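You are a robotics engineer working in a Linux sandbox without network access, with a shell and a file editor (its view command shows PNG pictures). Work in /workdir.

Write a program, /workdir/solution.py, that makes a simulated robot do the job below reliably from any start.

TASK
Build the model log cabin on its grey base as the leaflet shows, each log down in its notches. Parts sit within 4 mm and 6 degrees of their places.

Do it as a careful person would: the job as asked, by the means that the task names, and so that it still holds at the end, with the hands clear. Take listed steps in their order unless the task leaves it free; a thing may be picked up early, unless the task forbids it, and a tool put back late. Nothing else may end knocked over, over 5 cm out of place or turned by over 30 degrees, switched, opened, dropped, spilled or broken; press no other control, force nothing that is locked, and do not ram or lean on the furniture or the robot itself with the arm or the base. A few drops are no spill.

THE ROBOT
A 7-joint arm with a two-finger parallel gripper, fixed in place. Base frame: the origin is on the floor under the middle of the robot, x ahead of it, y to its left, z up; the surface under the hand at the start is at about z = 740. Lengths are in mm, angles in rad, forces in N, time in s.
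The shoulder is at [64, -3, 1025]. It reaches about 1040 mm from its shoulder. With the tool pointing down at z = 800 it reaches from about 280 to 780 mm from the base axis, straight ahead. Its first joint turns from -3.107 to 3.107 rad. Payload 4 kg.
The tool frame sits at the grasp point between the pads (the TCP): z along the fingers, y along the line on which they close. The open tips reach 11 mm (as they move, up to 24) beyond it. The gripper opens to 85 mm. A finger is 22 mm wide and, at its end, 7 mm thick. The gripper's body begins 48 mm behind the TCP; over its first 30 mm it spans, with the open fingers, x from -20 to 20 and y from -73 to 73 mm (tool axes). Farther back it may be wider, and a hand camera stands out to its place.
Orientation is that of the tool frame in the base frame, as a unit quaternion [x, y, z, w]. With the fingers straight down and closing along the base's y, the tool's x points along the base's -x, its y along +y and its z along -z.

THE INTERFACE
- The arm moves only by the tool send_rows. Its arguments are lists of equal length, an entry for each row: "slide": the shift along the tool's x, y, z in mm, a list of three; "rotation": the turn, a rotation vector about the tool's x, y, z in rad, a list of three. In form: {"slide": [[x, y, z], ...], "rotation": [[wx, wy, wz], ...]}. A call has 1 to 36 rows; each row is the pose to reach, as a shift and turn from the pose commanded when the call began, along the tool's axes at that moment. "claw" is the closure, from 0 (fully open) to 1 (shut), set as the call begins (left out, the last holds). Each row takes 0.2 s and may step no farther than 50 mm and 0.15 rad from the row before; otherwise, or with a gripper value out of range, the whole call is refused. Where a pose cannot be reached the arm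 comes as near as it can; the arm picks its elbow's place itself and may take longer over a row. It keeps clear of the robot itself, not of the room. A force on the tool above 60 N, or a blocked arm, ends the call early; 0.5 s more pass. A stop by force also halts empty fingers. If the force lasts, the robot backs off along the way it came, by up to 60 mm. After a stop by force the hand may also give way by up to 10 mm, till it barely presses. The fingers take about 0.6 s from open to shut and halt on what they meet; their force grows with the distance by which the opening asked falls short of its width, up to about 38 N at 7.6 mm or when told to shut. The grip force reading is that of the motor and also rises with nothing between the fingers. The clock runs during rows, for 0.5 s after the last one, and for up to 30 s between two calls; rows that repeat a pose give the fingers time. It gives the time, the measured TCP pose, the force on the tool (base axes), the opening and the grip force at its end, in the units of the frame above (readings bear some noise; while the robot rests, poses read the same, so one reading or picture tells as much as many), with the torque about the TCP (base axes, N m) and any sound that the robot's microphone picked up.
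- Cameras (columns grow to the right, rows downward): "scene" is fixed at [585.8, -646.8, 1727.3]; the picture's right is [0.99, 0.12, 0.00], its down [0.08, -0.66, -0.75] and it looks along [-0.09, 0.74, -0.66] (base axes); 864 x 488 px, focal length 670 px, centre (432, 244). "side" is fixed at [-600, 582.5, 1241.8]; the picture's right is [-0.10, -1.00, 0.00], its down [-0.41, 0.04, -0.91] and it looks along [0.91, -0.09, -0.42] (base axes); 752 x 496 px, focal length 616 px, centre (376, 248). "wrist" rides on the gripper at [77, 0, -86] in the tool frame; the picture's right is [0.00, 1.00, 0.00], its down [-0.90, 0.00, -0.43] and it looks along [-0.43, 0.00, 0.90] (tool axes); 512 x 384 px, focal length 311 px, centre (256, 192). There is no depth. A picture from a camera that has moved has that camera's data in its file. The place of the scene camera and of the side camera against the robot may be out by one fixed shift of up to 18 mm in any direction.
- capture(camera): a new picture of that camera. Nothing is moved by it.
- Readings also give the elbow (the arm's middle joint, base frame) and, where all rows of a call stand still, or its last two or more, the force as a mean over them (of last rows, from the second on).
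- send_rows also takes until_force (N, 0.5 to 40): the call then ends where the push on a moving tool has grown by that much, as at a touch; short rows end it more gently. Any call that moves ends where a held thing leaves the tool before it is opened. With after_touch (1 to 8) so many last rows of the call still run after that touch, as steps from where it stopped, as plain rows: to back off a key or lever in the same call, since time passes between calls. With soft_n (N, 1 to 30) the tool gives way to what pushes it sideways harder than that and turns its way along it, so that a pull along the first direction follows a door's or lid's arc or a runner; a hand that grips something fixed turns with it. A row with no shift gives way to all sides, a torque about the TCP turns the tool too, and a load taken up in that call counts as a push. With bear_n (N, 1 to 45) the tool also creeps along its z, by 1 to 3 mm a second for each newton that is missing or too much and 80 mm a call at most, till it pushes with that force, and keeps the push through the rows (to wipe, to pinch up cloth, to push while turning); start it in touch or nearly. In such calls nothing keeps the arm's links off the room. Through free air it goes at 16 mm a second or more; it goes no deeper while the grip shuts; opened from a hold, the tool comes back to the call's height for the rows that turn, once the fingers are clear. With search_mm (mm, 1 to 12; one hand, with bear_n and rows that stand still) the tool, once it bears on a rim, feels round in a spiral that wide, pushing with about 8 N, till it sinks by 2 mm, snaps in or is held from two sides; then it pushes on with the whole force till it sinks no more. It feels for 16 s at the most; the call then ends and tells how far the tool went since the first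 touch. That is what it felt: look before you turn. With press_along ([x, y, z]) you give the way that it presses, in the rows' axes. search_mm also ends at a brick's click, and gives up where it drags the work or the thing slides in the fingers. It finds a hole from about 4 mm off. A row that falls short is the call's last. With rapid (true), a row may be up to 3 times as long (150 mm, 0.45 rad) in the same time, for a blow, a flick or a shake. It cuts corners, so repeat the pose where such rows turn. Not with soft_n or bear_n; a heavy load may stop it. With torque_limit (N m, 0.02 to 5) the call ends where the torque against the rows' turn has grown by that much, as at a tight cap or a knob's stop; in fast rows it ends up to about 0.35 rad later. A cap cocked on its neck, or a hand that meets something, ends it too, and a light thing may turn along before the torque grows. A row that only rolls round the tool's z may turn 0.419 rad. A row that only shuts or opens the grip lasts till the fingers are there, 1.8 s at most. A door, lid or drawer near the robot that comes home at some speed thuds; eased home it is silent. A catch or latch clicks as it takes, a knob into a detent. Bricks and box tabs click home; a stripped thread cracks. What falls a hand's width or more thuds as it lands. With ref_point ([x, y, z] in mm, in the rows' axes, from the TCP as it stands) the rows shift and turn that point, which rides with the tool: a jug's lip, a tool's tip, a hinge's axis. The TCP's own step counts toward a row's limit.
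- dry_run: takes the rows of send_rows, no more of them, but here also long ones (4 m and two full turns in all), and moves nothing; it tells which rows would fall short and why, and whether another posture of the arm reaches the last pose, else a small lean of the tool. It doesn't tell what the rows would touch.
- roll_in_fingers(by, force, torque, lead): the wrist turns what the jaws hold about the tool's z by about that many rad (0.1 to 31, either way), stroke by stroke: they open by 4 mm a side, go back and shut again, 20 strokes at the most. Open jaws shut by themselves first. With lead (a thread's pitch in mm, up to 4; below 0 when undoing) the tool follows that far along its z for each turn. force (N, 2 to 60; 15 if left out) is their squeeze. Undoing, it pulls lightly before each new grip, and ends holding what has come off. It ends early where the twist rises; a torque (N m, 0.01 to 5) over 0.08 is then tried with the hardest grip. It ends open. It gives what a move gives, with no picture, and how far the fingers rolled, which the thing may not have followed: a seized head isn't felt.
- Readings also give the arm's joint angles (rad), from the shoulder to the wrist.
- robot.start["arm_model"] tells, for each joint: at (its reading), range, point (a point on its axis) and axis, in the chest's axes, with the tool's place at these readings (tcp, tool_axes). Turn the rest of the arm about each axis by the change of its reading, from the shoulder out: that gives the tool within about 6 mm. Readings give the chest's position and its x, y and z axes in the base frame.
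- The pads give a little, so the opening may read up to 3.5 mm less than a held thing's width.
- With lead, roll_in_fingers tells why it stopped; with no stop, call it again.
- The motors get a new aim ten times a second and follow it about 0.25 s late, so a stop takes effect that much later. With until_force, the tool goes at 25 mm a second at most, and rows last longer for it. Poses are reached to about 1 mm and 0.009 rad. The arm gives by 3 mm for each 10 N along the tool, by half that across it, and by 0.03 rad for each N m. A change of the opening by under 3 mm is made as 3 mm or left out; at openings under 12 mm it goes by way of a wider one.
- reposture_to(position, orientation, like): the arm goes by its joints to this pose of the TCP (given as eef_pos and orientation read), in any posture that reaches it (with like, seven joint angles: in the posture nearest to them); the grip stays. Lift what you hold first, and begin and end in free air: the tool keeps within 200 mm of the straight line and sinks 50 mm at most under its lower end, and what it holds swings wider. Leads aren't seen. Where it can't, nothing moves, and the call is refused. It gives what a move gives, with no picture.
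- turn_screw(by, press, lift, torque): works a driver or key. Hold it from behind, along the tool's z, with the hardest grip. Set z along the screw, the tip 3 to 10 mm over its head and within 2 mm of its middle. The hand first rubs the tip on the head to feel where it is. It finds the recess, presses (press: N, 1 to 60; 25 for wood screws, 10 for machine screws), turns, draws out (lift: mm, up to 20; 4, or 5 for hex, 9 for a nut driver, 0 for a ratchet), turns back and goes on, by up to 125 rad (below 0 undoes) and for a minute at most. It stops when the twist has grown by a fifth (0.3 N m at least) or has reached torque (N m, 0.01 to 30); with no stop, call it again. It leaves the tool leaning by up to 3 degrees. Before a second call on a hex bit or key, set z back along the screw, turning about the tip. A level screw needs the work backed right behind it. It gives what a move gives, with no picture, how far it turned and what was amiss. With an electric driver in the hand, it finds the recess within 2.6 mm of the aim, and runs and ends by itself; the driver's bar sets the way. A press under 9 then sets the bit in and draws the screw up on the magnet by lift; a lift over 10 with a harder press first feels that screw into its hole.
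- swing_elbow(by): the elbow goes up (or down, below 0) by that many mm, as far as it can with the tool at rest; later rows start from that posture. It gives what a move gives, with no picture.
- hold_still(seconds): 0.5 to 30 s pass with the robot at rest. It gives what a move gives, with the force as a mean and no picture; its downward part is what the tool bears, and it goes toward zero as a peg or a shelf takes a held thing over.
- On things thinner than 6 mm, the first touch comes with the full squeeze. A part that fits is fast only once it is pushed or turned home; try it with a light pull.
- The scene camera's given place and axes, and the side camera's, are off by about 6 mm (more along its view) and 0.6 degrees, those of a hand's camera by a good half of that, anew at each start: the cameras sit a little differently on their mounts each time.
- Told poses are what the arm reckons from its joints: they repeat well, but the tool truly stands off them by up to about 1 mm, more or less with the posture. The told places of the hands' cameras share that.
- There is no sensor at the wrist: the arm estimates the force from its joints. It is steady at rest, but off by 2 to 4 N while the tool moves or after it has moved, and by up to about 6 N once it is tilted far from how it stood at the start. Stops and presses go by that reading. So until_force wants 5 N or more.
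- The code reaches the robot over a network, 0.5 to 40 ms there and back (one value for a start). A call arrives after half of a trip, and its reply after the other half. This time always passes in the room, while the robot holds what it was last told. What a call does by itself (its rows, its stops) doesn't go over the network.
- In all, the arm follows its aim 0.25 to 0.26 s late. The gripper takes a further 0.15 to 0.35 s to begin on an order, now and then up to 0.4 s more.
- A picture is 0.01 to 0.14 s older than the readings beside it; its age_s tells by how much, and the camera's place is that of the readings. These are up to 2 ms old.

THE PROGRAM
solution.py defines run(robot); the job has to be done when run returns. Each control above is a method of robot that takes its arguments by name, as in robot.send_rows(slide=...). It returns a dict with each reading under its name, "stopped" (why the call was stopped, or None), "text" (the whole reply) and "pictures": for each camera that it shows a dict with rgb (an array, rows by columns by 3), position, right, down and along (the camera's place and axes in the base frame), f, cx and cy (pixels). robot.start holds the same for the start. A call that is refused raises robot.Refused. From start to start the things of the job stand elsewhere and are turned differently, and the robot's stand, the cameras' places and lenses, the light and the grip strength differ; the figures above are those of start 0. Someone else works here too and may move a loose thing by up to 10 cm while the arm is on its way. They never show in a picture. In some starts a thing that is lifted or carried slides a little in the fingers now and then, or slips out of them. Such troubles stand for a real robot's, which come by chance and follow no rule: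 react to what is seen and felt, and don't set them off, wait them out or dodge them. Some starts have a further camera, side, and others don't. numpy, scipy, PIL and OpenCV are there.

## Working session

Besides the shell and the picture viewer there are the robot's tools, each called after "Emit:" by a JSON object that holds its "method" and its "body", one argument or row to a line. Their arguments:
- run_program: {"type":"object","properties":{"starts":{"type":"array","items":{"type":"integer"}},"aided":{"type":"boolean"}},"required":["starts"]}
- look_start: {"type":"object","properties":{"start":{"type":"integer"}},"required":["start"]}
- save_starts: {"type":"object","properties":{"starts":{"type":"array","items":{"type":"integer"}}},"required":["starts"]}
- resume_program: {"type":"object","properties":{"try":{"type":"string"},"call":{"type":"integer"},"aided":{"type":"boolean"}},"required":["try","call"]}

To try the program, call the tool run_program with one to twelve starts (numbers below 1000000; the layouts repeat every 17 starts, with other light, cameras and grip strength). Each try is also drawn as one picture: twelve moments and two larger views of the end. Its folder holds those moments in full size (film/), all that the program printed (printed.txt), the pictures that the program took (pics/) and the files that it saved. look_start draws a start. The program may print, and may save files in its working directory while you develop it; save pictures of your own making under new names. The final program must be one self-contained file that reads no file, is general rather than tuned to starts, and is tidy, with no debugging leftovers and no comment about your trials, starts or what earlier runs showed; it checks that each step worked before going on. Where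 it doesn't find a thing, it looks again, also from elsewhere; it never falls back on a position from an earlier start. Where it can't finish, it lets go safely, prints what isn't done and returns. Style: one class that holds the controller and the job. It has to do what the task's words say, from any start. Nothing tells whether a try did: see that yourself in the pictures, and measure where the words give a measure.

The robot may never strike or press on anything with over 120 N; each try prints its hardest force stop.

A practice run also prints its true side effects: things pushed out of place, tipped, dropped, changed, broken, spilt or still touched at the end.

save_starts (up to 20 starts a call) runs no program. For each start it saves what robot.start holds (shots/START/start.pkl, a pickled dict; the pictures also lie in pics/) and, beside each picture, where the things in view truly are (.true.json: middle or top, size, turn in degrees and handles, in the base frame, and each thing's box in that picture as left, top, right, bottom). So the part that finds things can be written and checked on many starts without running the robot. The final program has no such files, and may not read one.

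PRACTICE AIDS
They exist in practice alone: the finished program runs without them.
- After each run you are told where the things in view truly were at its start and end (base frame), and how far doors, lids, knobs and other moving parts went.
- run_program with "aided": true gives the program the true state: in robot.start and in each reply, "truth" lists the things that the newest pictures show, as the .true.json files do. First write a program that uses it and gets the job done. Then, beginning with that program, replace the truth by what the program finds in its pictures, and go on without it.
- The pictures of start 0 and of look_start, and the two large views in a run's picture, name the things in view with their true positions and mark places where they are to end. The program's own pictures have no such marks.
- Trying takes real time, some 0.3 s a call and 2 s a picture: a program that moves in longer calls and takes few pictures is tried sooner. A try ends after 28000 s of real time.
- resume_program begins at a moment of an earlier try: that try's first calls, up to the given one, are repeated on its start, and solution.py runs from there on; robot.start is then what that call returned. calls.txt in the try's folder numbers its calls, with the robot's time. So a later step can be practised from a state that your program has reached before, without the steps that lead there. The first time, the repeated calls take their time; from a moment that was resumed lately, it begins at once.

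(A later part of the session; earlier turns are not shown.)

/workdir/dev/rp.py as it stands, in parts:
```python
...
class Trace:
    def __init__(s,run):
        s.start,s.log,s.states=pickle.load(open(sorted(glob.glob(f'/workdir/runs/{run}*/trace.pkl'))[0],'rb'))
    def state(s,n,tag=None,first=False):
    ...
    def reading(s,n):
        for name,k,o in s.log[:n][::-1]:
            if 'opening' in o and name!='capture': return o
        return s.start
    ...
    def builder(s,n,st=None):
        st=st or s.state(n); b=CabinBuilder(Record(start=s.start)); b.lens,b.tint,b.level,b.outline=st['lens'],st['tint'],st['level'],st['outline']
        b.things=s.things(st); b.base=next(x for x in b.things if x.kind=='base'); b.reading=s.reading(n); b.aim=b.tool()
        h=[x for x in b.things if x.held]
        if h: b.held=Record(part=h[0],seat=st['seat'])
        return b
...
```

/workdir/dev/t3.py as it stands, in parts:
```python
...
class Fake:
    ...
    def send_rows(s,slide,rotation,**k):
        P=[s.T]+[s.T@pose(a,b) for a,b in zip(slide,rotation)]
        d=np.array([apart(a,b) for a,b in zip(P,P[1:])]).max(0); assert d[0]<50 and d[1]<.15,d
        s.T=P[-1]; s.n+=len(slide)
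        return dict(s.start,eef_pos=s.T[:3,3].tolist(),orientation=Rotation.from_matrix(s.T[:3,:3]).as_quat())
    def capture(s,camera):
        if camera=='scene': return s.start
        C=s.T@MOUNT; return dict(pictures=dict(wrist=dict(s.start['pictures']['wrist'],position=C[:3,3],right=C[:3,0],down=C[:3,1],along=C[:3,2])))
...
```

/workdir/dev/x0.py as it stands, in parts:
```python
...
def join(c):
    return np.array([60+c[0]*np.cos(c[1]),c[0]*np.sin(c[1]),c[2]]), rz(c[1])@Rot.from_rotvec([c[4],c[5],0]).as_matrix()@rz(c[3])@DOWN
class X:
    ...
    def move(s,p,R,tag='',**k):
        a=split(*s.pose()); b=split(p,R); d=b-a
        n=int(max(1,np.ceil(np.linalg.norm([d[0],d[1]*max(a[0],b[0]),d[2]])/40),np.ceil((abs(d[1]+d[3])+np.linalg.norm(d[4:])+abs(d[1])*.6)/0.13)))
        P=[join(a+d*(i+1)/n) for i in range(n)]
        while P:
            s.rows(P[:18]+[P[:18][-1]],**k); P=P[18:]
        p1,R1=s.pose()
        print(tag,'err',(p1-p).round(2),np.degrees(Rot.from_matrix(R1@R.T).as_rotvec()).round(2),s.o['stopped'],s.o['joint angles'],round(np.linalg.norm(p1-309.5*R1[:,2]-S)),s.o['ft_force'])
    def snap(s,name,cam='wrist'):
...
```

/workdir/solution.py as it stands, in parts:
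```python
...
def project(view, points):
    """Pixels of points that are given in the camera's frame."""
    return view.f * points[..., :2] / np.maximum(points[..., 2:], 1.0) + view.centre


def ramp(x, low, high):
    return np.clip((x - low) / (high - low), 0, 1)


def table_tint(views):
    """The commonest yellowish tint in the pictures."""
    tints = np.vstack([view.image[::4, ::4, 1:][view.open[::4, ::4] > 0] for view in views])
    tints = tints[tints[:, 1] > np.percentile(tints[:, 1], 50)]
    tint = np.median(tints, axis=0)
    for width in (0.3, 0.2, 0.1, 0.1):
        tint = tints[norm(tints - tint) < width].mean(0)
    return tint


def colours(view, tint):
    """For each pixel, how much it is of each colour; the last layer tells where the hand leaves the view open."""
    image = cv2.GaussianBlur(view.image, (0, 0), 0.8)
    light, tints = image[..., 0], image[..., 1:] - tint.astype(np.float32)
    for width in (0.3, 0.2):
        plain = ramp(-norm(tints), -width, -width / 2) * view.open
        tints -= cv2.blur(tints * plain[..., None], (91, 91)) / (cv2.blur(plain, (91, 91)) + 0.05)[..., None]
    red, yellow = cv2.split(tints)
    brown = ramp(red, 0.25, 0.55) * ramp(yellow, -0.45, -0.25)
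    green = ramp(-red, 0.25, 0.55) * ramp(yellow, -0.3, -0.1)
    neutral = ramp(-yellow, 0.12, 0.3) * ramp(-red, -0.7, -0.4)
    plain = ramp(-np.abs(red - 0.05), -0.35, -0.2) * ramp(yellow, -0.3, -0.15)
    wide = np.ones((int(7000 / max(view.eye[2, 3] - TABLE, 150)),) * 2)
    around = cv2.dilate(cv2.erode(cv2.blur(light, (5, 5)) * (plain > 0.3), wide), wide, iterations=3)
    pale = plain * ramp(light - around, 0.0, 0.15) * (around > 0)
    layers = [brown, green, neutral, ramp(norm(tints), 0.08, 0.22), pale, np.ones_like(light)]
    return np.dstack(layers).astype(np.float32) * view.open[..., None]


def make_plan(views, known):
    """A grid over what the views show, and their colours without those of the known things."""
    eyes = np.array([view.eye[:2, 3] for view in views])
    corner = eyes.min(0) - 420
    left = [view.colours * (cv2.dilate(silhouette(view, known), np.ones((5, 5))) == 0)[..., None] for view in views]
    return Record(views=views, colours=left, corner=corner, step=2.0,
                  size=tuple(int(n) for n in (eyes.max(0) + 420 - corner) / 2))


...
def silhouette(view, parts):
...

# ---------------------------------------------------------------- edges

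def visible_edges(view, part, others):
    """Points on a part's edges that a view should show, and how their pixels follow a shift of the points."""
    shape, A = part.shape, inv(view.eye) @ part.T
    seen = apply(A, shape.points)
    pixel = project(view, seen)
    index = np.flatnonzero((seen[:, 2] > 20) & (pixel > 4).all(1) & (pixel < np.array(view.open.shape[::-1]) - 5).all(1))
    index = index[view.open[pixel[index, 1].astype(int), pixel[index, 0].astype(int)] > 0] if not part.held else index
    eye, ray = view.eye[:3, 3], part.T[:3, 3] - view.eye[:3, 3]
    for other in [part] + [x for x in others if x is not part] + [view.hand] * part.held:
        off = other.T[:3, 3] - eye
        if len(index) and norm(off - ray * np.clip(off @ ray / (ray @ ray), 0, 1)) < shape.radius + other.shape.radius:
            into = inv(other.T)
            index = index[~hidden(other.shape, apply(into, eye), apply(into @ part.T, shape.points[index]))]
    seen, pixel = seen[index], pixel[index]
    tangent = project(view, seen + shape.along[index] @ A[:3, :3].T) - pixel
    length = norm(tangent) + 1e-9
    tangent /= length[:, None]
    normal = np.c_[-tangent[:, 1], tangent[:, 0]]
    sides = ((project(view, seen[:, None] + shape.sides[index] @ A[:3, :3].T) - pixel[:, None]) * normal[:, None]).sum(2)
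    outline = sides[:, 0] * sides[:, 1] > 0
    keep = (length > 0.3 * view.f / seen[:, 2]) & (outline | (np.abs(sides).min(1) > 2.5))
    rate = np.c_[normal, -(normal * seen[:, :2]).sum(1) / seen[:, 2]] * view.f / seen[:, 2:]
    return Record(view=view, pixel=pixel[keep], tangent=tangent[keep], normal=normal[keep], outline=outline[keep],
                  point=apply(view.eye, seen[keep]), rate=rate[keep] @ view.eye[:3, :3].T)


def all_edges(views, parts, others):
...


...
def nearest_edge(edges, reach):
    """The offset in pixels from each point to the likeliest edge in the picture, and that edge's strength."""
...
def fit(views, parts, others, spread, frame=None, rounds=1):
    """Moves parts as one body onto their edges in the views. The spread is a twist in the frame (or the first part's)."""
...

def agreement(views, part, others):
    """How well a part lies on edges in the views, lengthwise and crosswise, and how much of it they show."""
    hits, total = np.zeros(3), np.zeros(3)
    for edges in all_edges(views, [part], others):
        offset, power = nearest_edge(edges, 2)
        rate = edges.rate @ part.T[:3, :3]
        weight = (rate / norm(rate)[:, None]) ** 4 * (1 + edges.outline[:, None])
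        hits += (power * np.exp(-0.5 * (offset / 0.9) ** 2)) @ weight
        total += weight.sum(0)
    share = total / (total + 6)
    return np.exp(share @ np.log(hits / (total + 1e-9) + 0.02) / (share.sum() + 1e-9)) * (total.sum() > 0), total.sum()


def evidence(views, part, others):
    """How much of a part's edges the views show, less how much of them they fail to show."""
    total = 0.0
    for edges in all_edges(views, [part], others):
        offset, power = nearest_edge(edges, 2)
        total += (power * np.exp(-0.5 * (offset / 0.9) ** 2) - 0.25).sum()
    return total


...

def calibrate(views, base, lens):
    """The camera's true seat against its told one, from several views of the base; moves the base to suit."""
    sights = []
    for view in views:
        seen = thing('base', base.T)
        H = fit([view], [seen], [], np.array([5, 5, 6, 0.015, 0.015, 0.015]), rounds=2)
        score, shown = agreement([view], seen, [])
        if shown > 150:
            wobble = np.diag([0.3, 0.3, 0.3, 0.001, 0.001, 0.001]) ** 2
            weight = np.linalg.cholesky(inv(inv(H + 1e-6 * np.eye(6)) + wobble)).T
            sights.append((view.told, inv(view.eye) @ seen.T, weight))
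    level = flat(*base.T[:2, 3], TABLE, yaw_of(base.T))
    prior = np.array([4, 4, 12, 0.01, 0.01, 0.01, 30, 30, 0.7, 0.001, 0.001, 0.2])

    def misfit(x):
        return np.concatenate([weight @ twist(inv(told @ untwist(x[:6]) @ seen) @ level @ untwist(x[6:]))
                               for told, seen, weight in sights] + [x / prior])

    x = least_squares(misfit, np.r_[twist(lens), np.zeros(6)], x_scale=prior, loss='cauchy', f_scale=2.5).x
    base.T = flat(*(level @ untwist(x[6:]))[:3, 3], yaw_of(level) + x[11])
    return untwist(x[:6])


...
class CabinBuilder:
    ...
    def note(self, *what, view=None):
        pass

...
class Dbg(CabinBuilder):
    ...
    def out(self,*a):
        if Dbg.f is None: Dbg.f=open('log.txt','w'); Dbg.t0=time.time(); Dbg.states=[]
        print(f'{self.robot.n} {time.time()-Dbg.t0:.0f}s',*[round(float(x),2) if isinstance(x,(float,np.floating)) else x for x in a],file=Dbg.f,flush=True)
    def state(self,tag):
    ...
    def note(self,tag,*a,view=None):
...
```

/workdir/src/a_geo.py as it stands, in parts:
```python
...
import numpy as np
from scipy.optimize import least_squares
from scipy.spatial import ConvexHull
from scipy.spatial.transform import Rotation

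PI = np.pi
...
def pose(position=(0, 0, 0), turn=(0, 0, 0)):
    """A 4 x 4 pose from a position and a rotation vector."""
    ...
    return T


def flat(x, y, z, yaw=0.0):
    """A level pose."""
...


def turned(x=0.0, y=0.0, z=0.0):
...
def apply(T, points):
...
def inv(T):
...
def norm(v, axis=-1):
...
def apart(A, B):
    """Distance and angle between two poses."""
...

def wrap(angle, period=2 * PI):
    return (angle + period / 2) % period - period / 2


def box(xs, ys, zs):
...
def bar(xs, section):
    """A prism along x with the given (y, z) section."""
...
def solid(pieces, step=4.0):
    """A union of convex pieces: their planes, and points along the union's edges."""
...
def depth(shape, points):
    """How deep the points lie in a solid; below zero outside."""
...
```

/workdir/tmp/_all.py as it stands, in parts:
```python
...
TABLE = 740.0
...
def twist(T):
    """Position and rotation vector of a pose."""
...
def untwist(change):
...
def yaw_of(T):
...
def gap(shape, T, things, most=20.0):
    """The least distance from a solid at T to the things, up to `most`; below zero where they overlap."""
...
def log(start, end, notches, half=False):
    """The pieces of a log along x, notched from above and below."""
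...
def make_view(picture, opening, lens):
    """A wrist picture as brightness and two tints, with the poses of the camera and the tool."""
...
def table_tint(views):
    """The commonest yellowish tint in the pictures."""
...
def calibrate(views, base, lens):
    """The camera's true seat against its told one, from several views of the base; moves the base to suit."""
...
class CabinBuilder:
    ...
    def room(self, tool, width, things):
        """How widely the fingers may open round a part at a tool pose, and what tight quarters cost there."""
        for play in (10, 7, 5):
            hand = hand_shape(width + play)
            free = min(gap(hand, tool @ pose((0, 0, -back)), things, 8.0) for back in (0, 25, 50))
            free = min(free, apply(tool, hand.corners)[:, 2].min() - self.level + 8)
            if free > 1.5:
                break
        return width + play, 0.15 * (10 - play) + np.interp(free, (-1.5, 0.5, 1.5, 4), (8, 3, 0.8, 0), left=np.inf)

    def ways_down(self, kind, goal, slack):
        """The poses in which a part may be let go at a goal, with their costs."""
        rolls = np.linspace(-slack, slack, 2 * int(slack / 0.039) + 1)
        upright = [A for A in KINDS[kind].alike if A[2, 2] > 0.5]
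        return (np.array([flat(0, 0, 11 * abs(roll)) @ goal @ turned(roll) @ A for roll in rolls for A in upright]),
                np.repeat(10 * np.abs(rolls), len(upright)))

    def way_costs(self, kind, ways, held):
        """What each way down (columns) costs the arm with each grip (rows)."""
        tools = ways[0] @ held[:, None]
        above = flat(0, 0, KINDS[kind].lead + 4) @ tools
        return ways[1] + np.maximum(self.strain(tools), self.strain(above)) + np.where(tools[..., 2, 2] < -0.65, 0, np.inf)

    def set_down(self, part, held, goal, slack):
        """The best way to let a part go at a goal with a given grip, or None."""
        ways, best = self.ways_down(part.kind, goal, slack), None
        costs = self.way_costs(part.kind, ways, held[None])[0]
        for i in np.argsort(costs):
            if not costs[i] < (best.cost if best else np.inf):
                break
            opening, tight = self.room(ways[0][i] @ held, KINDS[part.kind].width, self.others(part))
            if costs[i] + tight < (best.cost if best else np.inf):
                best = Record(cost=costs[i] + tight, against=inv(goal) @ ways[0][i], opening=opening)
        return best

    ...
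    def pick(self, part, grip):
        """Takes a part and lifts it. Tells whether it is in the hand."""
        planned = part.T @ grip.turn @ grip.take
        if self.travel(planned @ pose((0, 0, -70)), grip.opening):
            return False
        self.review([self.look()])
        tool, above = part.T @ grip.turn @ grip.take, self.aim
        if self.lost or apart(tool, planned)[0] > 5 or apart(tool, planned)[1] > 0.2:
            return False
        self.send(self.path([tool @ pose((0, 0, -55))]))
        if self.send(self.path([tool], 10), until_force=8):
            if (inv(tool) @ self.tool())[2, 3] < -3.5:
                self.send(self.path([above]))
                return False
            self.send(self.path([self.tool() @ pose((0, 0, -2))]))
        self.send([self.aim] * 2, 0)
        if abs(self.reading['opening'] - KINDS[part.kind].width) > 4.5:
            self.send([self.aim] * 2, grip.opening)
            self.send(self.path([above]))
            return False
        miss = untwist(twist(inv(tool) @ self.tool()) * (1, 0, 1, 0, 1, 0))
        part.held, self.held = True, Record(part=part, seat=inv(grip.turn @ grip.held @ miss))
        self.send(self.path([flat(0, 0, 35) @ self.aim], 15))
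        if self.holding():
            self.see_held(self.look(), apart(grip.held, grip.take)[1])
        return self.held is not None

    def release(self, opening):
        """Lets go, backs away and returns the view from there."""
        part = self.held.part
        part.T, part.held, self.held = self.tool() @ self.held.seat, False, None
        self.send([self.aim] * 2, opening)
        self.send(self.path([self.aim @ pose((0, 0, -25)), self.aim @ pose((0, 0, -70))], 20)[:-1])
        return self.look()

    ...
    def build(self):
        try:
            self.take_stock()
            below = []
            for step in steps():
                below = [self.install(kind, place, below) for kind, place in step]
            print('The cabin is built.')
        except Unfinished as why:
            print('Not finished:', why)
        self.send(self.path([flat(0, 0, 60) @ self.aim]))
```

```bash
cd /workdir && cp -r src tmp/src_v1 && cat > build.sh <<'E'
#!/bin/bash
cd /workdir
if [ -n "$1" ]; then cat src/[a-y]_*.py "$@" > solution.py; else cat src/[a-z]_*.py | grep -v 'self\.note(' > solution.py; fi
python -m py_compile solution.py && wc -l solution.py
E
python - <<'E'
import re
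p='/workdir/src/a_geo.py'; s=open(p).read()
s=s.replace("from scipy.optimize import least_squares\nfrom scipy.spatial import ConvexHull\n","from scipy.ndimage import minimum_filter1d\nfrom scipy.optimize import least_squares\nfrom scipy.spatial import ConvexHull, cKDTree\n")
s=s.replace('''def wrap(angle''','''def heading(angle):
    return np.array([np.cos(angle), np.sin(angle), 0])


def ramp(x, low, high):
    return np.clip((x - low) / (high - low), 0, 1)


def wrap(angle''')
open(p,'w').write(s)
E
cat > src/b_parts.py <<'E'


# ---------------------------------------------------------------- the kit

BROWN, GREEN, GREY, COOL, ODD, PALE, ANY = range(7)


def chamfered(y, z, cut):
    """A rectangular section with its corners cut off."""
    return [(s * a, t * b) for a, b in ((y, z - cut), (y - cut, z)) for s in (1, -1) for t in (1, -1)]


def log_pieces(start, end, notches, half=False):
    """The pieces of a log along x, notched from above and below."""
    xs = [start] + [x + s * 12.5 for x in notches for s in (-1, 1)] + [end]
    sections = [chamfered(11, 11, 4.8), list(itertools.product((-11, 11), (-5.5, 5.5)))]
    if half:
        sections = [[p for p in section if p[1] > 0] + [(11, 0), (-11, 0)] for section in sections]
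    return [bar(xs[i:i + 2], sections[i % 2]) for i in range(len(xs) - 1)]


def base_pieces():
    pieces = [box((-111.7, 111.7), (-99.7, 87.7), (0, 13.8)), box((-26, 26), (-92, -68), (13.8, 19))]
    for y, sill in ((48, (-96, 96, (-70, 70))), (-48, (-96, -23.5, (-70,))), (-48, (23.5, 96, (70,)))):
        pieces += [piece + (0, y, 14) for piece in log_pieces(*sill, half=True)]
    return pieces + [box((-22, 22), (-48 + s * 7, -48 + s * 15), (13.8, 22.7)) for s in (1, -1)]


def gable_pieces():
    slopes = [np.array([(s * x, y, z) for x, z in ((74, 11), (7, 11), (7, 50)) for y in (-7, 7)], float)
              for s in (1, -1)]
    return log_pieces(-74, 74, (-48, 48)) + slopes + [box((-7, 7), (-7, 7), (11, 37))]


def roof_pieces():
    slopes = [bar((-104, 104), [(0, 49), (0, 54), (s * 85.5, 0), (s * 85.5, 4.6)]) for s in (1, -1)]
    ridge = [box((s * 12.5, s * 104), (-7, 7), (50, 68)) for s in (1, -1)]
    return slopes + ridge + [box((-12.2, 12.2), (-12.2, 12.2), (49, 55.7)), box((-3, 3), (-3, 3), (55, 67))]


def door_pieces():
    return [np.vstack([box((-22, 22), (-6, 6), (-25.7, 25.7)), box((-20.7, 20.7), (-4.7, 4.7), (-27, 27))])]


def leaflet_pieces():
    return [bar((-208.5, 208.5), [(0, 0), (3, 0), (139, 269), (142, 269)]), box((-208.5, 208.5), (3, 190), (0, 2))]


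def both_ways(*values):
    return sorted({s * value for value in values for s in (1, -1)}, key=abs)


def rest(width, xs, at, low, turn=turned(), cost=0.0, roll=0.0, sway=0.0, shallow=(0, 4)):
    """A way in which a part lies stably, `turn` away from upright, and how it is held from above then.

    It is `width` thick between the fingers, and held at one of `xs` and the height `at`, with the tips no lower
    than `low`. Closing fingers right it by up to `roll`; let go, it rights itself by up to `sway`.
    """
    return Record(width=width, xs=xs, at=at, low=low, turn=turn, cost=cost, roll=roll, sway=sway, shallow=shallow)


def kind_of(pieces, count, colour, least, alike=(turned(),), rests=(), paint=ANY, twins=(turned(),), lead=0, slack=0.08):
    """least: the score from which a part counts as seen. paint: the colours that its pieces account for.

    The turns `alike` leave it the same, the turns `twins` nearly so. It meets its seat `lead` above its place,
    and may be let go there rolled by `slack`.
    """
    return Record(pieces=pieces, count=count, colour=colour, least=least, alike=np.array(alike), rests=rests,
                  paint=np.resize(paint, len(pieces)), twins=np.array(twins), lead=lead, slack=slack)


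def kind_of_log(half, notches, count, xs):
    rests = [rest(22, xs, 0, -8.5, roll=0.42, sway=0.4), rest(22, xs, 0, -8.5, turned(PI / 2), 8, shallow=(0, 4, 10))]
    rests += [rest(24, xs, 0, -4, turned(s * PI / 4), 4, shallow=(0, 3)) for s in (1, -1)]
    alike, ends = (OVER, HALF_TURN[:1]) if len(notches) == 2 else (OVER[::2], HALF_TURN)
    return kind_of(log_pieces(-half, half, notches), count, BROWN, 0.24, alike, rests, BROWN,
                   [way.turn @ end for way in rests for end in ends], 5.5, 0.16)


HALF_TURN = [turned(), turned(z=PI)]
OVER = [A @ B for B in (turned(), turned(PI)) for A in HALF_TURN]
KINDS = {
    'base': kind_of(base_pieces(), 1, GREY, 0.1, paint=[GREY] * 2 + [BROWN] * 11 + [ANY] * 2),
    'leaflet': kind_of(leaflet_pieces(), 1, COOL, 0.05),
    'roof': kind_of(roof_pieces(), 1, GREEN, 0.18, HALF_TURN,
                    [rest(14, both_ways(26, 36), 63, 53, roll=0.42, sway=0.08)], [GREEN] * 2 + [ANY] * 4, lead=8),
    'gable': kind_of(gable_pieces(), 2, BROWN, 0.24, HALF_TURN,
                     [rest(14, both_ways(0, 14), 29, 16, roll=0.42, sway=0.08),
                      rest(61, (0,), 0, -4.5, pose((0, 19.5, 0), (PI / 2, 0, 0)), 8, shallow=(0, 2))], BROWN, lead=5.5),
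    'long log': kind_of_log(96, (-70, 70), 4, both_ways(0, 20, 40)),
    'cross log': kind_of_log(74, (-48, 48), 6, both_ways(0, 11, 22)),
    'short log': kind_of_log(36.5, (10.5,), 4, (-14, -9)),
    'beam': kind_of([bar((-96, 96), chamfered(6, 6, 1.7))], 1, PALE, 0.11,
                    [A @ turned(k * PI / 2) for k in range(4) for A in HALF_TURN],
                    [rest(12, both_ways(0, 20, 40), 1, -3.7, roll=0.42, sway=0.4)], lead=13),
    'door': kind_of(door_pieces(), 1, COOL, 0.12, OVER,
                    [rest(12, (0,), 15, 2, roll=0.42), rest(12, both_ways(12), 10, -3, turned(y=PI / 2), 8),
                     rest(44, both_ways(12), 0, -4.5, turned(z=PI / 2) @ turned(PI / 2), 8, shallow=(0,))], lead=9),
    'chimney': kind_of([box((-10.9, 10.9), (-10.9, 10.9), (-20, 20))], 1, ODD, 0.18,
                       [turned(z=k * PI / 2) @ A for A in OVER[::2] for k in range(4)],
                       [rest(22, (0,), 11, 0, roll=0.42, sway=0.16),
                        rest(22, both_ways(8), 0, -8.5, turned(y=PI / 2), 8)], lead=12.5, slack=0),
}


def leaflet_slots():
    """The places on the base, whose door side is -y, in the order of the leaflet's steps."""
    def across(kind, z):
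        return [(kind, flat(x, 0, z, PI / 2)) for x in (-70, 70)]

    def walls(z):
        return [('short log', flat(-59.5, -48, z, PI)), ('short log', flat(59.5, -48, z)), ('long log', flat(0, 48, z))]

    steps = [[('door', flat(0, -48, 41))], across('cross log', 25), walls(36), across('cross log', 47), walls(58),
             across('cross log', 69), [('long log', flat(0, y, 80)) for y in (-48, 48)], across('gable', 91),
             [('beam', flat(0, 0, 134))], [('roof', flat(0, 0, 95.7))], [('chimney', flat(0, 0, 171.4))]]
    return [Record(kind=kind, place=place, step=n, part=None, tries=0)
            for n, step in enumerate(steps, 1) for kind, place in step]


@lru_cache(maxsize=None)
def shape_of(kind):
    return solid(KINDS[kind].pieces, 12.0 if kind == 'leaflet' else 4.0)


@lru_cache(maxsize=None)
def cloud_of(kind):
    """Points that fill a part."""
    shape = shape_of(kind)
    grid = box(*(np.linspace(low, high, int((high - low) / 3) + 2)
                 for low, high in zip(shape.corners.min(0), shape.corners.max(0))))
    return grid[depth(shape, grid) > -0.3]


def thing(kind, T):
    """A part at a pose. `place` is its pose on the base once it is built in; `votes` weigh its `twins`."""
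    return Record(kind=kind, shape=shape_of(kind), T=T, place=None, twins=np.eye(4)[None], votes=np.zeros(1))


def resting(kind, T, level):
    """The pose T, raised or lowered till the part touches the level."""
    return flat(0, 0, level - apply(T, shape_of(kind).corners)[:, 2].min()) @ T


def play(kind, length):
    """A twist in a part's frame by which its corners move about so far."""
    size = np.ptp(shape_of(kind).corners, axis=0) / 2
    return np.r_[[length] * 3, np.minimum(0.06 * length, length / norm(size * (1 - np.eye(3))))]


# ---------------------------------------------------------------- the hand

UPPER_ARM, FOREARM, HAND, SPAN = 420.8, 314.4, 309.5, 728.0
OPENINGS = (0, 8.8, 12.4, 17.2, 21.2, 25.2, 29.2, 34.4, 42.4, 51.2, 68.4, 85.2)
CLAWS = (1, 0.9, 0.85, 0.8, 0.75, 0.7, 0.65, 0.6, 0.5, 0.4, 0.2, 0)
DOWN = turned(PI)
MOUNT = pose((76.8, 0, -86.1), (0, -0.4448, 0)) @ turned(z=PI / 2)


def finger_tip(opening):
    """How far the finger tips reach beyond the TCP."""
    return np.sqrt(57.5 ** 2 - (opening / 2 - 5.5) ** 2) - 34


@lru_cache(maxsize=None)
def hand_shape(opening, grow=0.0):
    """The fingers, their links and the gripper's body; unless grown, also the camera and the wrist."""
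    tip, pieces = finger_tip(opening), []
    for s in (1, -1):
        def level(x, out, z):
            return box((-x - grow, x + grow), (s * (opening / 2 - grow), s * (opening / 2 + out + grow)), (z,))
        pieces += [np.vstack([level(11, 7, tip + grow), level(11, 7, tip - 38)]),
                   np.vstack([level(7, 11, tip - 6.5), level(7, 13.5, tip - 12), level(9, 31, tip - 47)]),
                   np.vstack([level(19.5, 14, tip - 39), box((-19.5, 19.5), (s * 8, s * 22), (-75,))]),
                   np.vstack([level(14, 31, tip - 46), box((-14, 14), (s * 10, s * 70), (-70,))])]
    pieces += [box((-20, 20), (-25, 25), (-48, -70)), box((-20, 20), (-70, 70), (-70, -100))]
    if not grow:
        pieces += [box((-60, 97), (-45, 45), (-84, -170)), box((-45, 45), (-45, 45), (-170, -330))]
    return solid(pieces, 8.0)


def lowest(shape, T):
    """The height of a solid's lowest point, for one pose or many."""
    return (T[..., 2, :3] @ shape.corners.T).min(-1) + T[..., 2, 3]


def too_flat(T):
    """Infinite for tool poses that lean too far to work near a table."""
    return np.where(T[..., 2, 2] < -0.65, 0, np.inf)


@lru_cache(maxsize=None)
def table_poses(kind):
    """The poses in which a part may be let go on a table at height 0, and what speaks against each."""
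    found = [(resting(kind, turned(roll) @ way.turn @ A, 0), way.cost + 4 * abs(roll))
             for way in KINDS[kind].rests for roll in both_ways(*np.arange(0, way.sway + 0.01, 0.08))
             for A in KINDS[kind].alike]
    return [np.array(column) for column in zip(*found)]


def lay_down(kind, held, width):
    """The best pose in which a grip can leave a part on a table at height 0, and what speaks against it."""
    poses, costs = table_poses(kind)
    lifts = np.maximum(-1.5 - lowest(hand_shape(width + 5), poses @ held), 0)
    costs = costs + 0.7 * lifts + too_flat(poses @ held)
    return flat(0, 0, lifts[costs.argmin()]) @ poses[costs.argmin()], costs.min()


@lru_cache(maxsize=None)
def grips(kind):
    """Ways to hold a part: the tool's pose in its frame while taking it and once held, and their costs."""
    found = []
    for way in KINDS[kind].rests:
        tips = box((-9.5, 9.5), (-way.width / 2 - 11, way.width / 2 + 11), (0,))
        for x, pitch, roll, flip, shallow in itertools.product(
                way.xs, np.linspace(-0.8, 0.8, 17), both_ways(*np.arange(0, way.roll + 0.01, 0.06)), (0, PI), way.shallow):
            centre = pose((x, 0, way.at))
            take = centre @ turned(roll) @ turned(y=pitch) @ turned(z=flip) @ DOWN
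            beyond = (way.low + shallow - 2 * abs(roll) - apply(take, tips)[:, 2].min()) / take[2, 2]
            if beyond > (-6 if way.cost else -0.5):
                take = take @ pose((0, 0, beyond - finger_tip(way.width)))
                held = inv(way.turn) @ centre @ turned(-roll) @ inv(centre) @ take
                cost = 1.5 * abs(pitch) + 8 * abs(roll) + 0.1 * shallow + abs(abs(x) - abs(way.xs[0])) / 40
                found.append((inv(way.turn) @ take, held, way.width, cost, lay_down(kind, held, way.width)[1]))
    return Record(**dict(zip(('take', 'held', 'width', 'cost', 'aside'), map(np.array, zip(*found)))))
E
python - <<'E'
p='/workdir/src/c_vision.py'; s=open(p).read()
a=s.index("def ramp("); b=s.index("def table_tint")
s=s[:a]+s[b:]
s=s.replace('''    neutral = ramp(-yellow, 0.12, 0.3) * ramp(-red, -0.7, -0.4)
''','''    cool = ramp(-yellow, 0.12, 0.3) * ramp(-red, -0.7, -0.4)
''')
s=s.replace("    layers = [brown, green, neutral, ramp(norm(tints), 0.08, 0.22), pale, np.ones_like(light)]","    layers = [brown, green, cool * ramp(red, -1.0, -0.7), cool, ramp(norm(tints), 0.08, 0.22), pale, np.ones_like(light)]")
a=s.index("def make_plan"); b=s.index("# ---------------------------------------------------------------- edges")
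s=s[:a]+'''def silhouette(view, parts, colour=None):
    """Where the parts lie in a view, or only their pieces of one colour."""
    mask = np.zeros(view.open.shape, np.uint8)
    for part in parts:
        A = inv(view.eye) @ part.T
        for piece, paint in zip(part.shape.pieces, KINDS[part.kind].paint):
            seen = apply(A, piece)
            if colour in (None, paint) and seen[:, 2].min() > 10:
                cv2.fillConvexPoly(mask, cv2.convexHull((8 * project(view, seen)).astype(np.int32)), 1, shift=3)
    return mask


def unexplained(view, known):
    """The pixels that are in open view and that no known thing accounts for."""
    explained = np.zeros_like(view.open)
    for colour in {paint for part in known for paint in KINDS[part.kind].paint}:
        explained |= cv2.dilate(silhouette(view, known, colour), np.ones((3, 3))) & (view.colours[..., colour] > 0.1)
    return view.open > cv2.dilate(explained, np.ones((3, 3)))


def make_plan(views, known, level):
    """A grid over what the views show, with the heights of the known things and the colours that they leave."""
    eyes = np.array([view.eye[:2, 3] for view in views])
    plan = Record(views=views, colours=[view.colours * unexplained(view, known)[..., None] for view in views],
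                  corner=eyes.min(0) - 420, step=2.0, level=level, size=np.ptp(eyes, axis=0).astype(int) // 2 + 420)
    relief = np.zeros(plan.size[::-1], np.float32)
    for part in known:
        if part.kind != 'leaflet':
            points = apply(part.T, cloud_of(part.kind))
            cells = np.clip(((points[:, :2] - plan.corner) / plan.step).round().astype(int), 0, plan.size - 1)
            np.maximum.at(relief, (cells[:, 1], cells[:, 0]), points[:, 2] - level)
    plan.relief = cv2.morphologyEx(relief, cv2.MORPH_CLOSE, np.ones((3, 3)))
    return plan


def plan_view(plan, colour, height):
    """Where on a level plane the views show a colour (1), another one (-1) or nothing (0)."""
    plane = np.array([[plan.step, 0, plan.corner[0]], [0, plan.step, plan.corner[1]],
                      [0, 0, plan.level + height], [0, 0, 1]])
    total = 0
    for view, layers in zip(plan.views, plan.colours):
        optics = np.array([[view.f, 0, view.centre[0]], [0, view.f, view.centre[1]], [0, 0, 1]])
        total = total + cv2.warpPerspective(layers[..., [colour, ANY]].copy(), optics @ inv(view.eye)[:3] @ plane,
                                            plan.size.tolist(), flags=cv2.INTER_LINEAR | cv2.WARP_INVERSE_MAP)
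    return (2 * total[..., 0] - total[..., 1]) / (total[..., 1] + 0.7)


def probes(kind, lying):
    """Points (x, y, z, colour, weight) that tell a part at rest by its colour, on it and round it."""
    shape, colour = shape_of(kind), KINDS[kind].colour
    if kind == 'leaflet':
        groups = [(box(np.arange(-200, 201, 25), [y], [2 * y]), colour, 1 / 3) for y in (10, 20, 30)]
        groups += [(box([s * 225], (10,), (20,)), colour, -0.2) for s in (1, -1)]
        groups += [(box(np.arange(-200, 201, 25), (-10,), (0,)), colour, -0.6)]
    else:
        low, high = (f(apply(lying, shape.corners), axis=0) for f in (np.min, np.max))
        inset = np.minimum(4, (high - low) / 3)
        xs, ys = (np.linspace(low[i] + inset[i], high[i] - inset[i], int(np.clip((high - low)[i] / 8, 3, 9)))
                  for i in (0, 1))
        columns = box(xs, ys, np.arange(high[2], 0, -1.0) - 0.5).reshape(len(xs) * len(ys), -1, 3)
        inside = depth(shape, apply(inv(lying), columns)) > 0
        tops = columns[np.arange(len(columns)), inside.argmax(1)][inside.any(1)]
        z = [tops[:, 2].min()]
        groups = [(np.vstack([tops, tops * (1, 1, 0.5)]) if colour == ODD else tops, colour, 1.0)]
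        for i, s in itertools.product((0, 1), (0, 1)):
            out = [(low[i] - 4, high[i] + 4)[s]]
            side = box(xs, out, z) if i else box(out, ys, z)
            groups += [(side, colour, -0.3)] + [(side, ODD, -0.1)] * (colour == PALE)
    return np.vstack([np.c_[points, np.full((len(points), 2), (c, w / len(points)))] for points, c, w in groups])


def settle(kind, lying, yaw, plan, cells):
    """How a part would come to lie on the known things if dropped over each cell: tilts, and lifts for each."""
    under = apply(lying, shape_of(kind).wire)
    centre, slim = under.mean(0), np.ptp(under[:, 1]) < 30
    under = under[under[:, 2] <= centre[2]]
    under = under[np.argsort(under[:, 0])[::1 + len(under) // 40]]
    pitches = both_ways(0, 0.08, 0.16, 0.26, 0.38, 0.52, 0.7, 0.9)
    turns = [turned(z=yaw) @ turned(roll, pitch) for pitch in pitches
             for roll in ((0,) if slim else both_ways(0, 0.2, 0.45, 0.75)) if not roll or pitch in pitches[::2]]
    lifts = []
    for turn in turns:
        points = apply(turn, under).astype(np.float32)
        offsets = (points[:, :2] / plan.step).round().astype(int) @ (1, plan.size[0])
        lifts.append((plan.relief.take(cells + offsets[:, None], mode='clip') - points[:, 2:]).max(0))
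    heights = np.array(lifts) + [[apply(turn, centre)[2]] for turn in turns]
    return turns, np.where(heights < heights.min(0) + 2.5, lifts, np.nan)


def candidates(kind, turn, plan, outline, most, fallen):
    """The poses within an outline at which the colours in a plan suit a part best, standing or as it has fallen."""
    lying = resting(kind, turn, 0)
    points = probes(kind, lying)
    size = np.ptp(points[:, :2], axis=0)
    shades, shade = np.unique(points[:, 3].astype(int), return_inverse=True)
    layers = int((points[:, 2].max() + fallen * (plan.relief.max() + 30)) / 8) + 2
    maps = np.array([plan_view(plan, colour, 8 * layer) for colour in shades for layer in range(layers)])
    area = np.zeros(maps[0].shape, np.uint8)
    cv2.fillConvexPoly(area, ((outline - plan.corner) / plan.step).astype(np.int32), 1)
    stride = int(np.clip(size.min() / 14, 1 + fallen, 3))
    likely = cv2.dilate(maps[shade[0] * layers:][:layers].max(0), np.ones((stride * 3,) * 2)) > 0.05
    seeds = np.argwhere((likely & (cv2.erode(area, np.ones((9, 9))) > 0))[::stride, ::stride])[:, ::-1] * stride
    cells = seeds @ (1, plan.size[0])
    period = PI if any(apart(turn @ A @ inv(turn), turned(z=PI))[1] < 0.1 for A in KINDS[kind].alike) else 2 * PI
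    yaws = np.arange(0, period, min(0.2, 1.5 * stride * plan.step / norm(points[:, :2]).max()))
    scores, poses = np.zeros((len(yaws), len(seeds))), np.zeros((len(yaws), len(seeds), 2), np.float32)
    settled = []
    for i, yaw in enumerate(yaws):
        turns, lifts = settle(kind, lying, yaw, plan, cells) if fallen else ([turned(z=yaw)], np.zeros((1, len(cells))))
        settled.append(turns)
        for k, lift in enumerate(lifts):
            use, moved = np.flatnonzero(np.isfinite(lift)), apply(turns[k], points[:, :3])
            layer = np.clip((moved[:, 2] + (lift[use, None] if fallen else 0)) / 8 + 0.5, 0, layers - 1).astype(int)
            offsets = (moved[:, :2] / plan.step).round().astype(int) @ (1, plan.size[0])
            score = maps.take(cells[use, None] + offsets + (shade * layers + layer) * maps[0].size, mode='clip')
            score = score @ points[:, 4].astype(np.float32)
            better = use[score > scores[i, use]]
            scores[i, use] = np.maximum(scores[i, use], score)
            poses[i, better] = np.c_[np.full(len(better), k), lift[better]]
    found = []
    while len(found) < most and scores.size and scores.max() > 0.1:
        i, j = np.unravel_index(scores.argmax(), scores.shape)
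        k, lift = poses[i, j]
        found.append(flat(*(plan.corner + seeds[j] * plan.step), plan.level + lift) @ settled[i][int(k)] @ lying)
        along, across = apply(turned(z=-yaws[i]), np.c_[seeds - seeds[j], seeds[:, 0]] * plan.step).T[:2]
        near = (0.1, 0.25, 0.2) if fallen else (0.4, 0.5, 0.8)
        scores[np.ix_(np.abs(wrap(yaws - yaws[i], period)) < near[2],
                      (np.abs(along) < near[0] * size[0]) & (np.abs(across) < near[1] * size[1]))] = 0
    return found


'''+s[b:]
s=s.replace('''    index = np.flatnonzero((seen[:, 2] > 20) & (pixel > 4).all(1) & (pixel < np.array(view.open.shape[::-1]) - 5).all(1))
    index = index[view.open[pixel[index, 1].astype(int), pixel[index, 0].astype(int)] > 0] if not part.held else index
''','''    index = np.flatnonzero((seen[:, 2] > 20) & (np.abs(pixel - view.centre) < view.centre - 4).all(1))
    if not any(other is view.hand for other in others):
        index = index[view.open[pixel[index, 1].astype(int), pixel[index, 0].astype(int)] > 0]
''')
s=s.replace(" + [x for x in others if x is not part] + [view.hand] * part.held:"," + [x for x in others if x is not part]:")
s=s.replace('''def agreement(''','''def refit(views, parts, others, narrow, wide, frame):
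    """Fits parts close to where they are thought to be, or farther off where the edges clearly say so."""
    start, results = [part.T for part in parts], []
    for spread, rounds, bonus in ((narrow, 0, 0.06), (wide, 2, 0)):
        for part, T in zip(parts, start):
            part.T = T
        fit(views, parts, others, np.array(spread), frame, rounds)
        results.append((evidence(views, parts, others, 0.25 - bonus), [part.T for part in parts]))
    for part, T in zip(parts, max(results, key=lambda result: result[0])[1]):
        part.T = T


def agreement(''')
a=s.index("def evidence("); b=s.index("def calibrate")
s=s[:a]+'''def evidence(views, parts, others, usual=0.25):
    """How much of the parts' edges the views show, beyond what is usual by chance."""
    total = 0.0
    for edges in all_edges(views, parts, others):
        offset, power = nearest_edge(edges, 2)
        total += (power * np.exp(-0.5 * (offset / 0.9) ** 2) - usual).sum()
    return total


def contrast(views, part, others):
    """How much more of the part's colour the views show inside its silhouette than round it."""
    sums, cross = np.zeros((2, 2)), np.ones((3, 3))
    near = [x for x in others if norm(x.T[:2, 3] - part.T[:2, 3]) < part.shape.radius + x.shape.radius + 50]
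    for view in views:
        mask = silhouette(view, [part])
        if mask.any():
            free, colour = unexplained(view, near), view.colours[..., KINDS[part.kind].colour]
            inner = cv2.erode(mask, cross) > 0
            outer = cv2.dilate(mask, cross, iterations=5) > cv2.dilate(mask, cross)
            sums += [(colour[area & free].sum(), (area & free).sum()) for area in (inner, outer)]
    inside, outside = (sums[:, 0] + 0.5 * 20) / (sums[:, 1] + 20)
    return inside - outside


'''+s[b:]
open(p,'w').write(s)
E
grep -h "^[0-9]* [0-9]*s seated" runs/00[89]*/log.txt | sed -E 's/^[0-9]+ [0-9]+s seated //' | python3 -c "
import sys,re,numpy as np
D={}
for l in sys.stdin:
    k=re.match(r'[a-z ]+',l).group().strip(); v=[float(x) for x in re.findall(r'-?[\d.]+',l)]; D.setdefault(k,[]).append((v[0],v[-1]))
for k,v in D.items(): v=np.array(v); print(k,len(v),np.percentile(v[:,0],[0,10,50]).round(2),np.percentile(v[:,1],[50,90,100]).round(1))"
```

```text
door 11 [0.4  0.46 0.54] [0.6 0.7 0.8]
cross log 56 [0.44 0.48 0.55] [0.7 1.  1.3]
short log 36 [0.36 0.44 0.53] [0.3 0.7 1.1]
long log 32 [0.39 0.45 0.55] [0.8 1.  1.2]
gable 14 [0.35 0.38 0.46] [1.  1.6 2. ]
beam 7 [0.21 0.21 0.34] [0.2 0.7 1.1]
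roof 10 [0.57 0.59 0.65] [2.5 3.  3.4]
chimney 4 [0.42 0.44 0.59] [0.3 0.4 0.4]
```

```bash
cd /workdir && grep -H "s seated roof" runs/00[89]*/log.txt | sed -E 's/runs.//; s/.log.txt//; s/ +/ /g' | cut -c1-110; grep -h "s seated gable" runs/00[89]*/log.txt | sed -E 's/ +/ /g' | cut -c1-90 | head -6;  grep -h "s seated beam" runs/00[89]*/log.txt | sed -E 's/ +/ /g' | cut -c1-90 | head -4
```

```text
008_start2:363 408s seated roof 0.65 [ 0.14 0.02 2.05 0.13 -0.24 -0.15] 2.67
008_start2:446 478s seated roof 0.65 [ 0.74 0.81 1.9 0.14 -0.33 -0.27] 2.71
008_start2:461 490s seated roof 0.67 [ 1.14 0.77 1.72 0.11 -0.23 -0.32] 2.29
008_start3:347 393s seated roof 0.67 [ 0.53 -0.09 2.76 -0.13 -0.24 -0.23] 3.39
008_start3:362 404s seated roof 0.7 [ 0.15 -0.54 1.58 0.29 -0.02 -0.18] 2.06
009_start1:372 477s seated roof 0.63 [ 0.18 0.71 1.54 -0.16 -0.17 0.18] 2.1
009_start10:356 457s seated roof 0.61 [ 0.85 0.38 2.51 -0.08 -0.2 0.07] 3.0
009_start10:372 469s seated roof 0.69 [ 0.66 0.49 1.87 -0.06 0.03 0.28] 2.0
009_start5:407 552s seated roof 0.59 [ 0.28 0.44 1.82 -0.18 -0.29 0.09] 2.62
009_start5:423 565s seated roof 0.57 [-0.26 0.55 1.67 0.08 -0.12 0.02] 2.0
282 322s seated gable 0.47 [-0.82 0.43 -0.43 -0.82 -0.37 -0.2 ] 1.06
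297 338s seated gable 0.51 [ 0.52 -0.41 0.53 -1.32 0.26 0.08] 1.12
318 361s seated gable 0.43 [-0.02 0.64 -0.13 -0.79 -0.22 -0.07] 0.57
333 380s seated gable 0.47 [-0.32 0.75 1.04 -1.36 -0.51 0.07] 1.96
302 341s seated gable 0.52 [-0.03 0.04 0.03 0.78 -0.24 -0.18] 0.5
317 361s seated gable 0.57 [ 0.28 0.19 0.14 0.47 -0.6 0.05] 1.0
312 351s seated beam 0.21 [ 0.01 -0.22 0.14 0.13 -0.03 -0. ] 0.2
348 392s seated beam 0.21 [ 0. -0.04 0.83 2.15 -0.01 -0.1 ] 1.08
332 377s seated beam 0.45 [-0.02 -0.85 0.08 -0.25 -0.06 -0.4 ] 0.21
362 473s seated beam 0.63 [ 0.1 -0.32 0.06 0.22 -0.08 0.23] 0.22
```

```bash
cd /workdir && sed -i "s/flat(0, 0, 95.7)/flat(0, 0, 97.6)/; s/flat(0, 0, 171.4)/flat(0, 0, 173.3)/" src/b_parts.py && cat > src/d_motion.py <<'E'


# ---------------------------------------------------------------- the job

class Unfinished(Exception):
    """The job can't go on."""


class CabinBuilder:
    """Moves the arm, keeps track of the parts and builds the cabin."""

    def __init__(self, robot):
        self.robot, self.reading = robot, robot.start
        joints = np.array(robot.start['arm_model']['point'])
        self.shoulder = np.array(robot.start['chest position']) + (*joints[0, :2], joints[1, 2])
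        self.lens, self.bias = np.eye(4), np.zeros(3)
        self.tint, self.outline, self.bearings, self.level = None, None, None, TABLE
        self.things, self.lost, self.slots = [], [], leaflet_slots()
        self.base, self.held, self.shaken = None, None, False
        self.take_in(robot.start['pictures']['wrist'])
        self.aim, self.adrift = self.tool(), False

    # ------------------------------------------------------------ moving

    def tool(self):
        return pose(self.reading['eef_pos'] + self.bias, Rotation.from_quat(self.reading['orientation']).as_rotvec())

    def send(self, poses, opening=None, touching=False, **options):
        """Runs through the poses, keeping track of the commanded one. Returns why the arm stopped early, or None."""
        if opening is not None:
            options['claw'] = float(np.interp(opening, OPENINGS, CLAWS))
        for first in range(0, len(poses), 36):
            rows = poses[first:first + 36]
            steps = np.array([twist(inv(self.aim) @ T) for T in rows])
            self.reading = self.robot.send_rows(slide=steps[:, :3].tolist(), rotation=steps[:, 3:].tolist(), **options)
            if self.reading['stopped']:
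                self.aim, self.adrift = self.tool(), True
                return self.reading['stopped']
            self.aim = rows[-1]
            if not touching:
                miss = twist(inv(self.aim) @ self.tool())
                self.adrift = self.adrift or norm(miss[:3]) > 3 or norm(miss[3:]) > 0.04
                self.aim, self.adrift = self.aim @ untwist(miss * (1 if self.adrift else 0.15)), False
        return None

    def feel(self, corners, step, force=8):
        """Goes slowly through the corners till the tool meets something."""
        return self.send(self.path(corners, step), touching=True, until_force=force)

    def fingers(self, opening):
        self.send([self.aim] * 2, opening, touching=True)

    def rise(self, height):
        return self.send(self.path([flat(0, 0, height) @ self.aim], 20))

    def polar(self, T):
        """Radius, bearing and height of a tool pose, with its turn and its lean against that bearing."""
        x, y = T[:2, 3] - self.shoulder[:2]
        local = turned(z=-np.arctan2(y, x))[:3, :3] @ T[:3, :3]
        lean = np.cross((0, 0, -1), local[:, 2])
        lean *= np.arctan2(norm(lean), -local[2, 2]) / max(norm(lean), 1e-9)
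        return np.r_[np.hypot(x, y), np.arctan2(y, x), T[2, 3], yaw_of(turned(*-lean)[:3, :3] @ local), lean[:2]]

    def cartesian(self, polar):
        radius, bearing, height, turn, *lean = polar
        return flat(*self.shoulder[:2], height, bearing) @ pose((radius, 0, 0), (*lean, 0)) @ turned(z=turn) @ DOWN

    def bearing(self, point):
        return np.arctan2(*(point[:2] - self.shoulder[:2])[::-1])

    def on_table(self, radius, bearing):
        return np.r_[self.shoulder[:2], self.level] + radius * heading(bearing)

    def posture(self, T):
        """For tool poses: how far the wrist is from the shoulder, and about how it is bent and rolled."""
        wrist = T[..., :3, 3] - HAND * T[..., :3, 2] - self.shoulder
        span = norm(wrist)[..., None]
        out = wrist / span
        up = (0, 0, 1) - out * out[..., 2:]
        cosine = np.clip((span ** 2 + FOREARM ** 2 - UPPER_ARM ** 2) / (2 * span * FOREARM), -1, 1)
        forearm = out * cosine - up / norm(up)[..., None] * np.sqrt(1 - cosine ** 2)
        x, y, z = np.moveaxis((forearm[..., None] * T[..., :3, :3]).sum(-2), -1, 0)
        return span[..., 0], np.arccos(np.clip(z, -1, 1)), np.abs(np.arctan2(y, x))

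    def strain(self, T):
        """What tool poses cost the arm; infinite where it can't take them."""
        span, bend, roll = self.posture(T)
        cost = 0.1 * roll + ramp(roll, 2.2, 2.7) + 0.5 * ramp(span, SPAN - 20, SPAN) + ramp(-bend, -0.5, -0.25)
        return np.where((span < SPAN) & (span > 300) & (bend > 0.25) & (bend < 1.95) & (roll < 2.7), cost, np.inf)

    def within_reach(self, T):
        """The tool pose, drawn toward the shoulder if it lies too far."""
        wrist = T[:3, 3] - HAND * T[:3, 2] - self.shoulder
        most = np.sqrt(max((SPAN + 2) ** 2 - wrist[2] ** 2, 0))
        return flat(*(wrist[:2] * min(0, most / norm(wrist[:2]) - 1)), 0) @ T

    def path(self, corners, step=40.0, pause=True):
        """Rows from the present aim through the corners, on arcs round the robot."""
        rows = [self.aim]
        for corner in corners:
            start = self.polar(rows[-1])
            change = self.polar(corner) - start
            length = norm(change[:3] * (1, start[0] + max(change[0], 0), 1))
            angle = abs(change[1] + change[3]) + norm(change[4:]) + 0.6 * abs(change[1])
            shares = np.linspace(0, 1, int(max(length / step, angle / 0.13)) + 2)[1:]
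            rows += [self.within_reach(self.cartesian(start + change * share)) for share in shares]
            rows += rows[-1:] * pause
        return rows[1:]

    def others(self, *parts):
        """All known things but these and the one in the hand."""
        parts += (self.held.part,) if self.held else ()
        return [x for x in self.things if all(x is not part for part in parts)]

    def bodies(self, T, opening=0):
        """The hand at a tool pose and what it holds, as solids with their poses."""
        hand = [(hand_shape(round(max(opening, self.reading['opening']))), T)]
        return hand + [(self.held.part.shape, T @ self.held.seat)] if self.held else hand

    def height(self, T):
        """How far the hand and what it holds are above the table."""
        return min(lowest(*body) for body in self.bodies(T)) - self.level

    def clearance(self, T, most, opening=0):
        """The least distance of the hand and what it holds from all things; the leaflet gets a wider berth."""
        things = self.others()
        sheet = [x for x in things if x.kind == 'leaflet']
        for body in self.bodies(T, opening):
            most = min(gap(*body, things, most), gap(*body, sheet, most + 12) - 12)
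        return most

    def lowered(self, rows):
        """The rows, each as low as the things below allow."""
        drops = np.zeros(len(rows))
        for i, T in enumerate(rows):
            while self.height(T) - drops[i] >= 45 and self.clearance(flat(0, 0, -drops[i] - 10) @ T, 18) >= 17:
                drops[i] += 10
        return [flat(0, 0, -drop) @ T for drop, T in zip(minimum_filter1d(drops, 3), rows)]

    def travel(self, end, opening=None):
        """Goes to a pose over and round all known things; a part is carried low. Returns why it stopped, or None."""
        most, best = -np.inf, None
        ways = itertools.product((35, 50, 65, 85, 110, 140, 180, 230), (0, 70, 140, 220))
        for height, inward in sorted(ways, key=lambda way: way[0] + way[1] / 5):
            height = height if self.held else max(height, 70)
            corners = [flat(0, 0, max(0, height - self.height(T))) @ T for T in (self.aim, end)]
            if inward:
                limit = max(max(self.polar(T)[0] for T in corners) - inward, 400)
                corners[1:1] = [self.cartesian(np.minimum(self.polar(T), (limit, *[np.inf] * 5))) for T in corners]
            rows = self.path(corners, 25, False)[len(self.path(corners[:1], 25, False)) - 1:]
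            room = 18.0
            for T in rows[1:]:
                room = self.clearance(T, room, opening or 0)
                if room < min(most, 15):
                    break
            if room > most + 1:
                most, best = room, (corners, rows)
            if room >= 15:
                break
        corners, rows = best
        if not self.held:
            if opening and self.clearance(self.aim, 5, opening) < 5:
                self.send(self.path(corners[:1]))
            return self.send(self.path(corners + [end]), opening)
        rows = self.lowered(rows)
        return self.send(self.path([rows[0], *rows, rows[-1], end, end], 30, False))
E
cat > src/e_look.py <<'E'

    # ------------------------------------------------------------ looking

    def take_in(self, picture):
        view = make_view(picture, self.reading['opening'], self.lens)
        self.bias = view.hand.T[:3, 3] - self.reading['eef_pos']
        if self.tint is not None:
            view.colours = colours(view, self.tint)
        return view

    def look(self):
        return self.take_in(self.robot.capture(camera='wrist')['pictures']['wrist'])

    def viewpoint(self, target, distance, turn=0.0, tilt=0.0, aside=0.0):
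        """The tool pose from which the camera sees the target in its middle; with no tilts, from straight above."""
        return (flat(*target, self.bearing(target) + turn) @ turned(aside, tilt) @ pose((0, 0, distance))
                @ DOWN @ turned(z=PI / 2) @ inv(MOUNT))

    def look_from(self, ways):
        """A list with the view from the first of the tool poses that the arm can take with room to spare."""
        for T in ways:
            if np.isfinite(self.strain(T)) and self.clearance(T, 30, 85) > 25:
                return [] if self.travel(T, 85) else [self.look()]
        return []

    def look_round(self, target, distance=280):
        """Views of a spot from four sides."""
        views = []
        for tilt, aside in ((0.35, 0), (0, 0.38), (-0.35, 0), (0, -0.38)):
            views += self.look_from(self.viewpoint(target, distance + more, 0, tilt + lean, aside)
                                    for lean in both_ways(0, 0.15, 0.3, 0.45, 0.6, 0.8) for more in (0, 70))
        return views

    def work_bearings(self):
        """Between which bearings the scene camera shows brown things at the table's height."""
        picture = self.robot.capture(camera='scene')['pictures']['scene']
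        tones = np.log(np.asarray(picture['rgb'], np.float32) + 10)
        brown = (tones[..., 0] - tones[..., 1] > 0.3) & (tones[..., 1] - tones[..., 2] > 0.3)
        row, column = np.nonzero(cv2.erode(brown.astype(np.uint8), np.ones((2, 2))))
        rays = picture['along'] + (np.outer(column - picture['cx'], picture['right'])
                                   + np.outer(row - picture['cy'], picture['down'])) / picture['f']
        spots = picture['position'] + rays * (TABLE + 15 - picture['position'][2]) / rays[:, 2:] - self.shoulder
        spots = spots[(norm(spots[:, :2]) > 280) & (norm(spots[:, :2]) < 950)]
        if len(spots) < 200:
            return self.polar(self.aim)[1] + np.array([-1.3, 1.3])
        return np.percentile(np.arctan2(spots[:, 1], spots[:, 0]), (1, 99))

    def survey(self, margin=0.0, radii=(490, 730)):
        """Views from above, on arcs over the table."""
        low, high = self.bearings + (-margin, margin)
        bearings = np.linspace(low, high, int((high - low) / 0.3) + 2)
        if self.polar(self.aim)[1] > bearings.mean():
            bearings = bearings[::-1]
        self.send(self.path([flat(0, 0, max(0, TABLE + 320 - self.aim[2, 3])) @ self.aim]), 85)
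        views = []
        for radius in radii:
            for bearing in bearings:
                self.send(self.path([self.viewpoint(self.on_table(radius, bearing), 430)]))
                views.append(self.look())
            bearings = bearings[::-1]
        return views

    def find_table(self, views):
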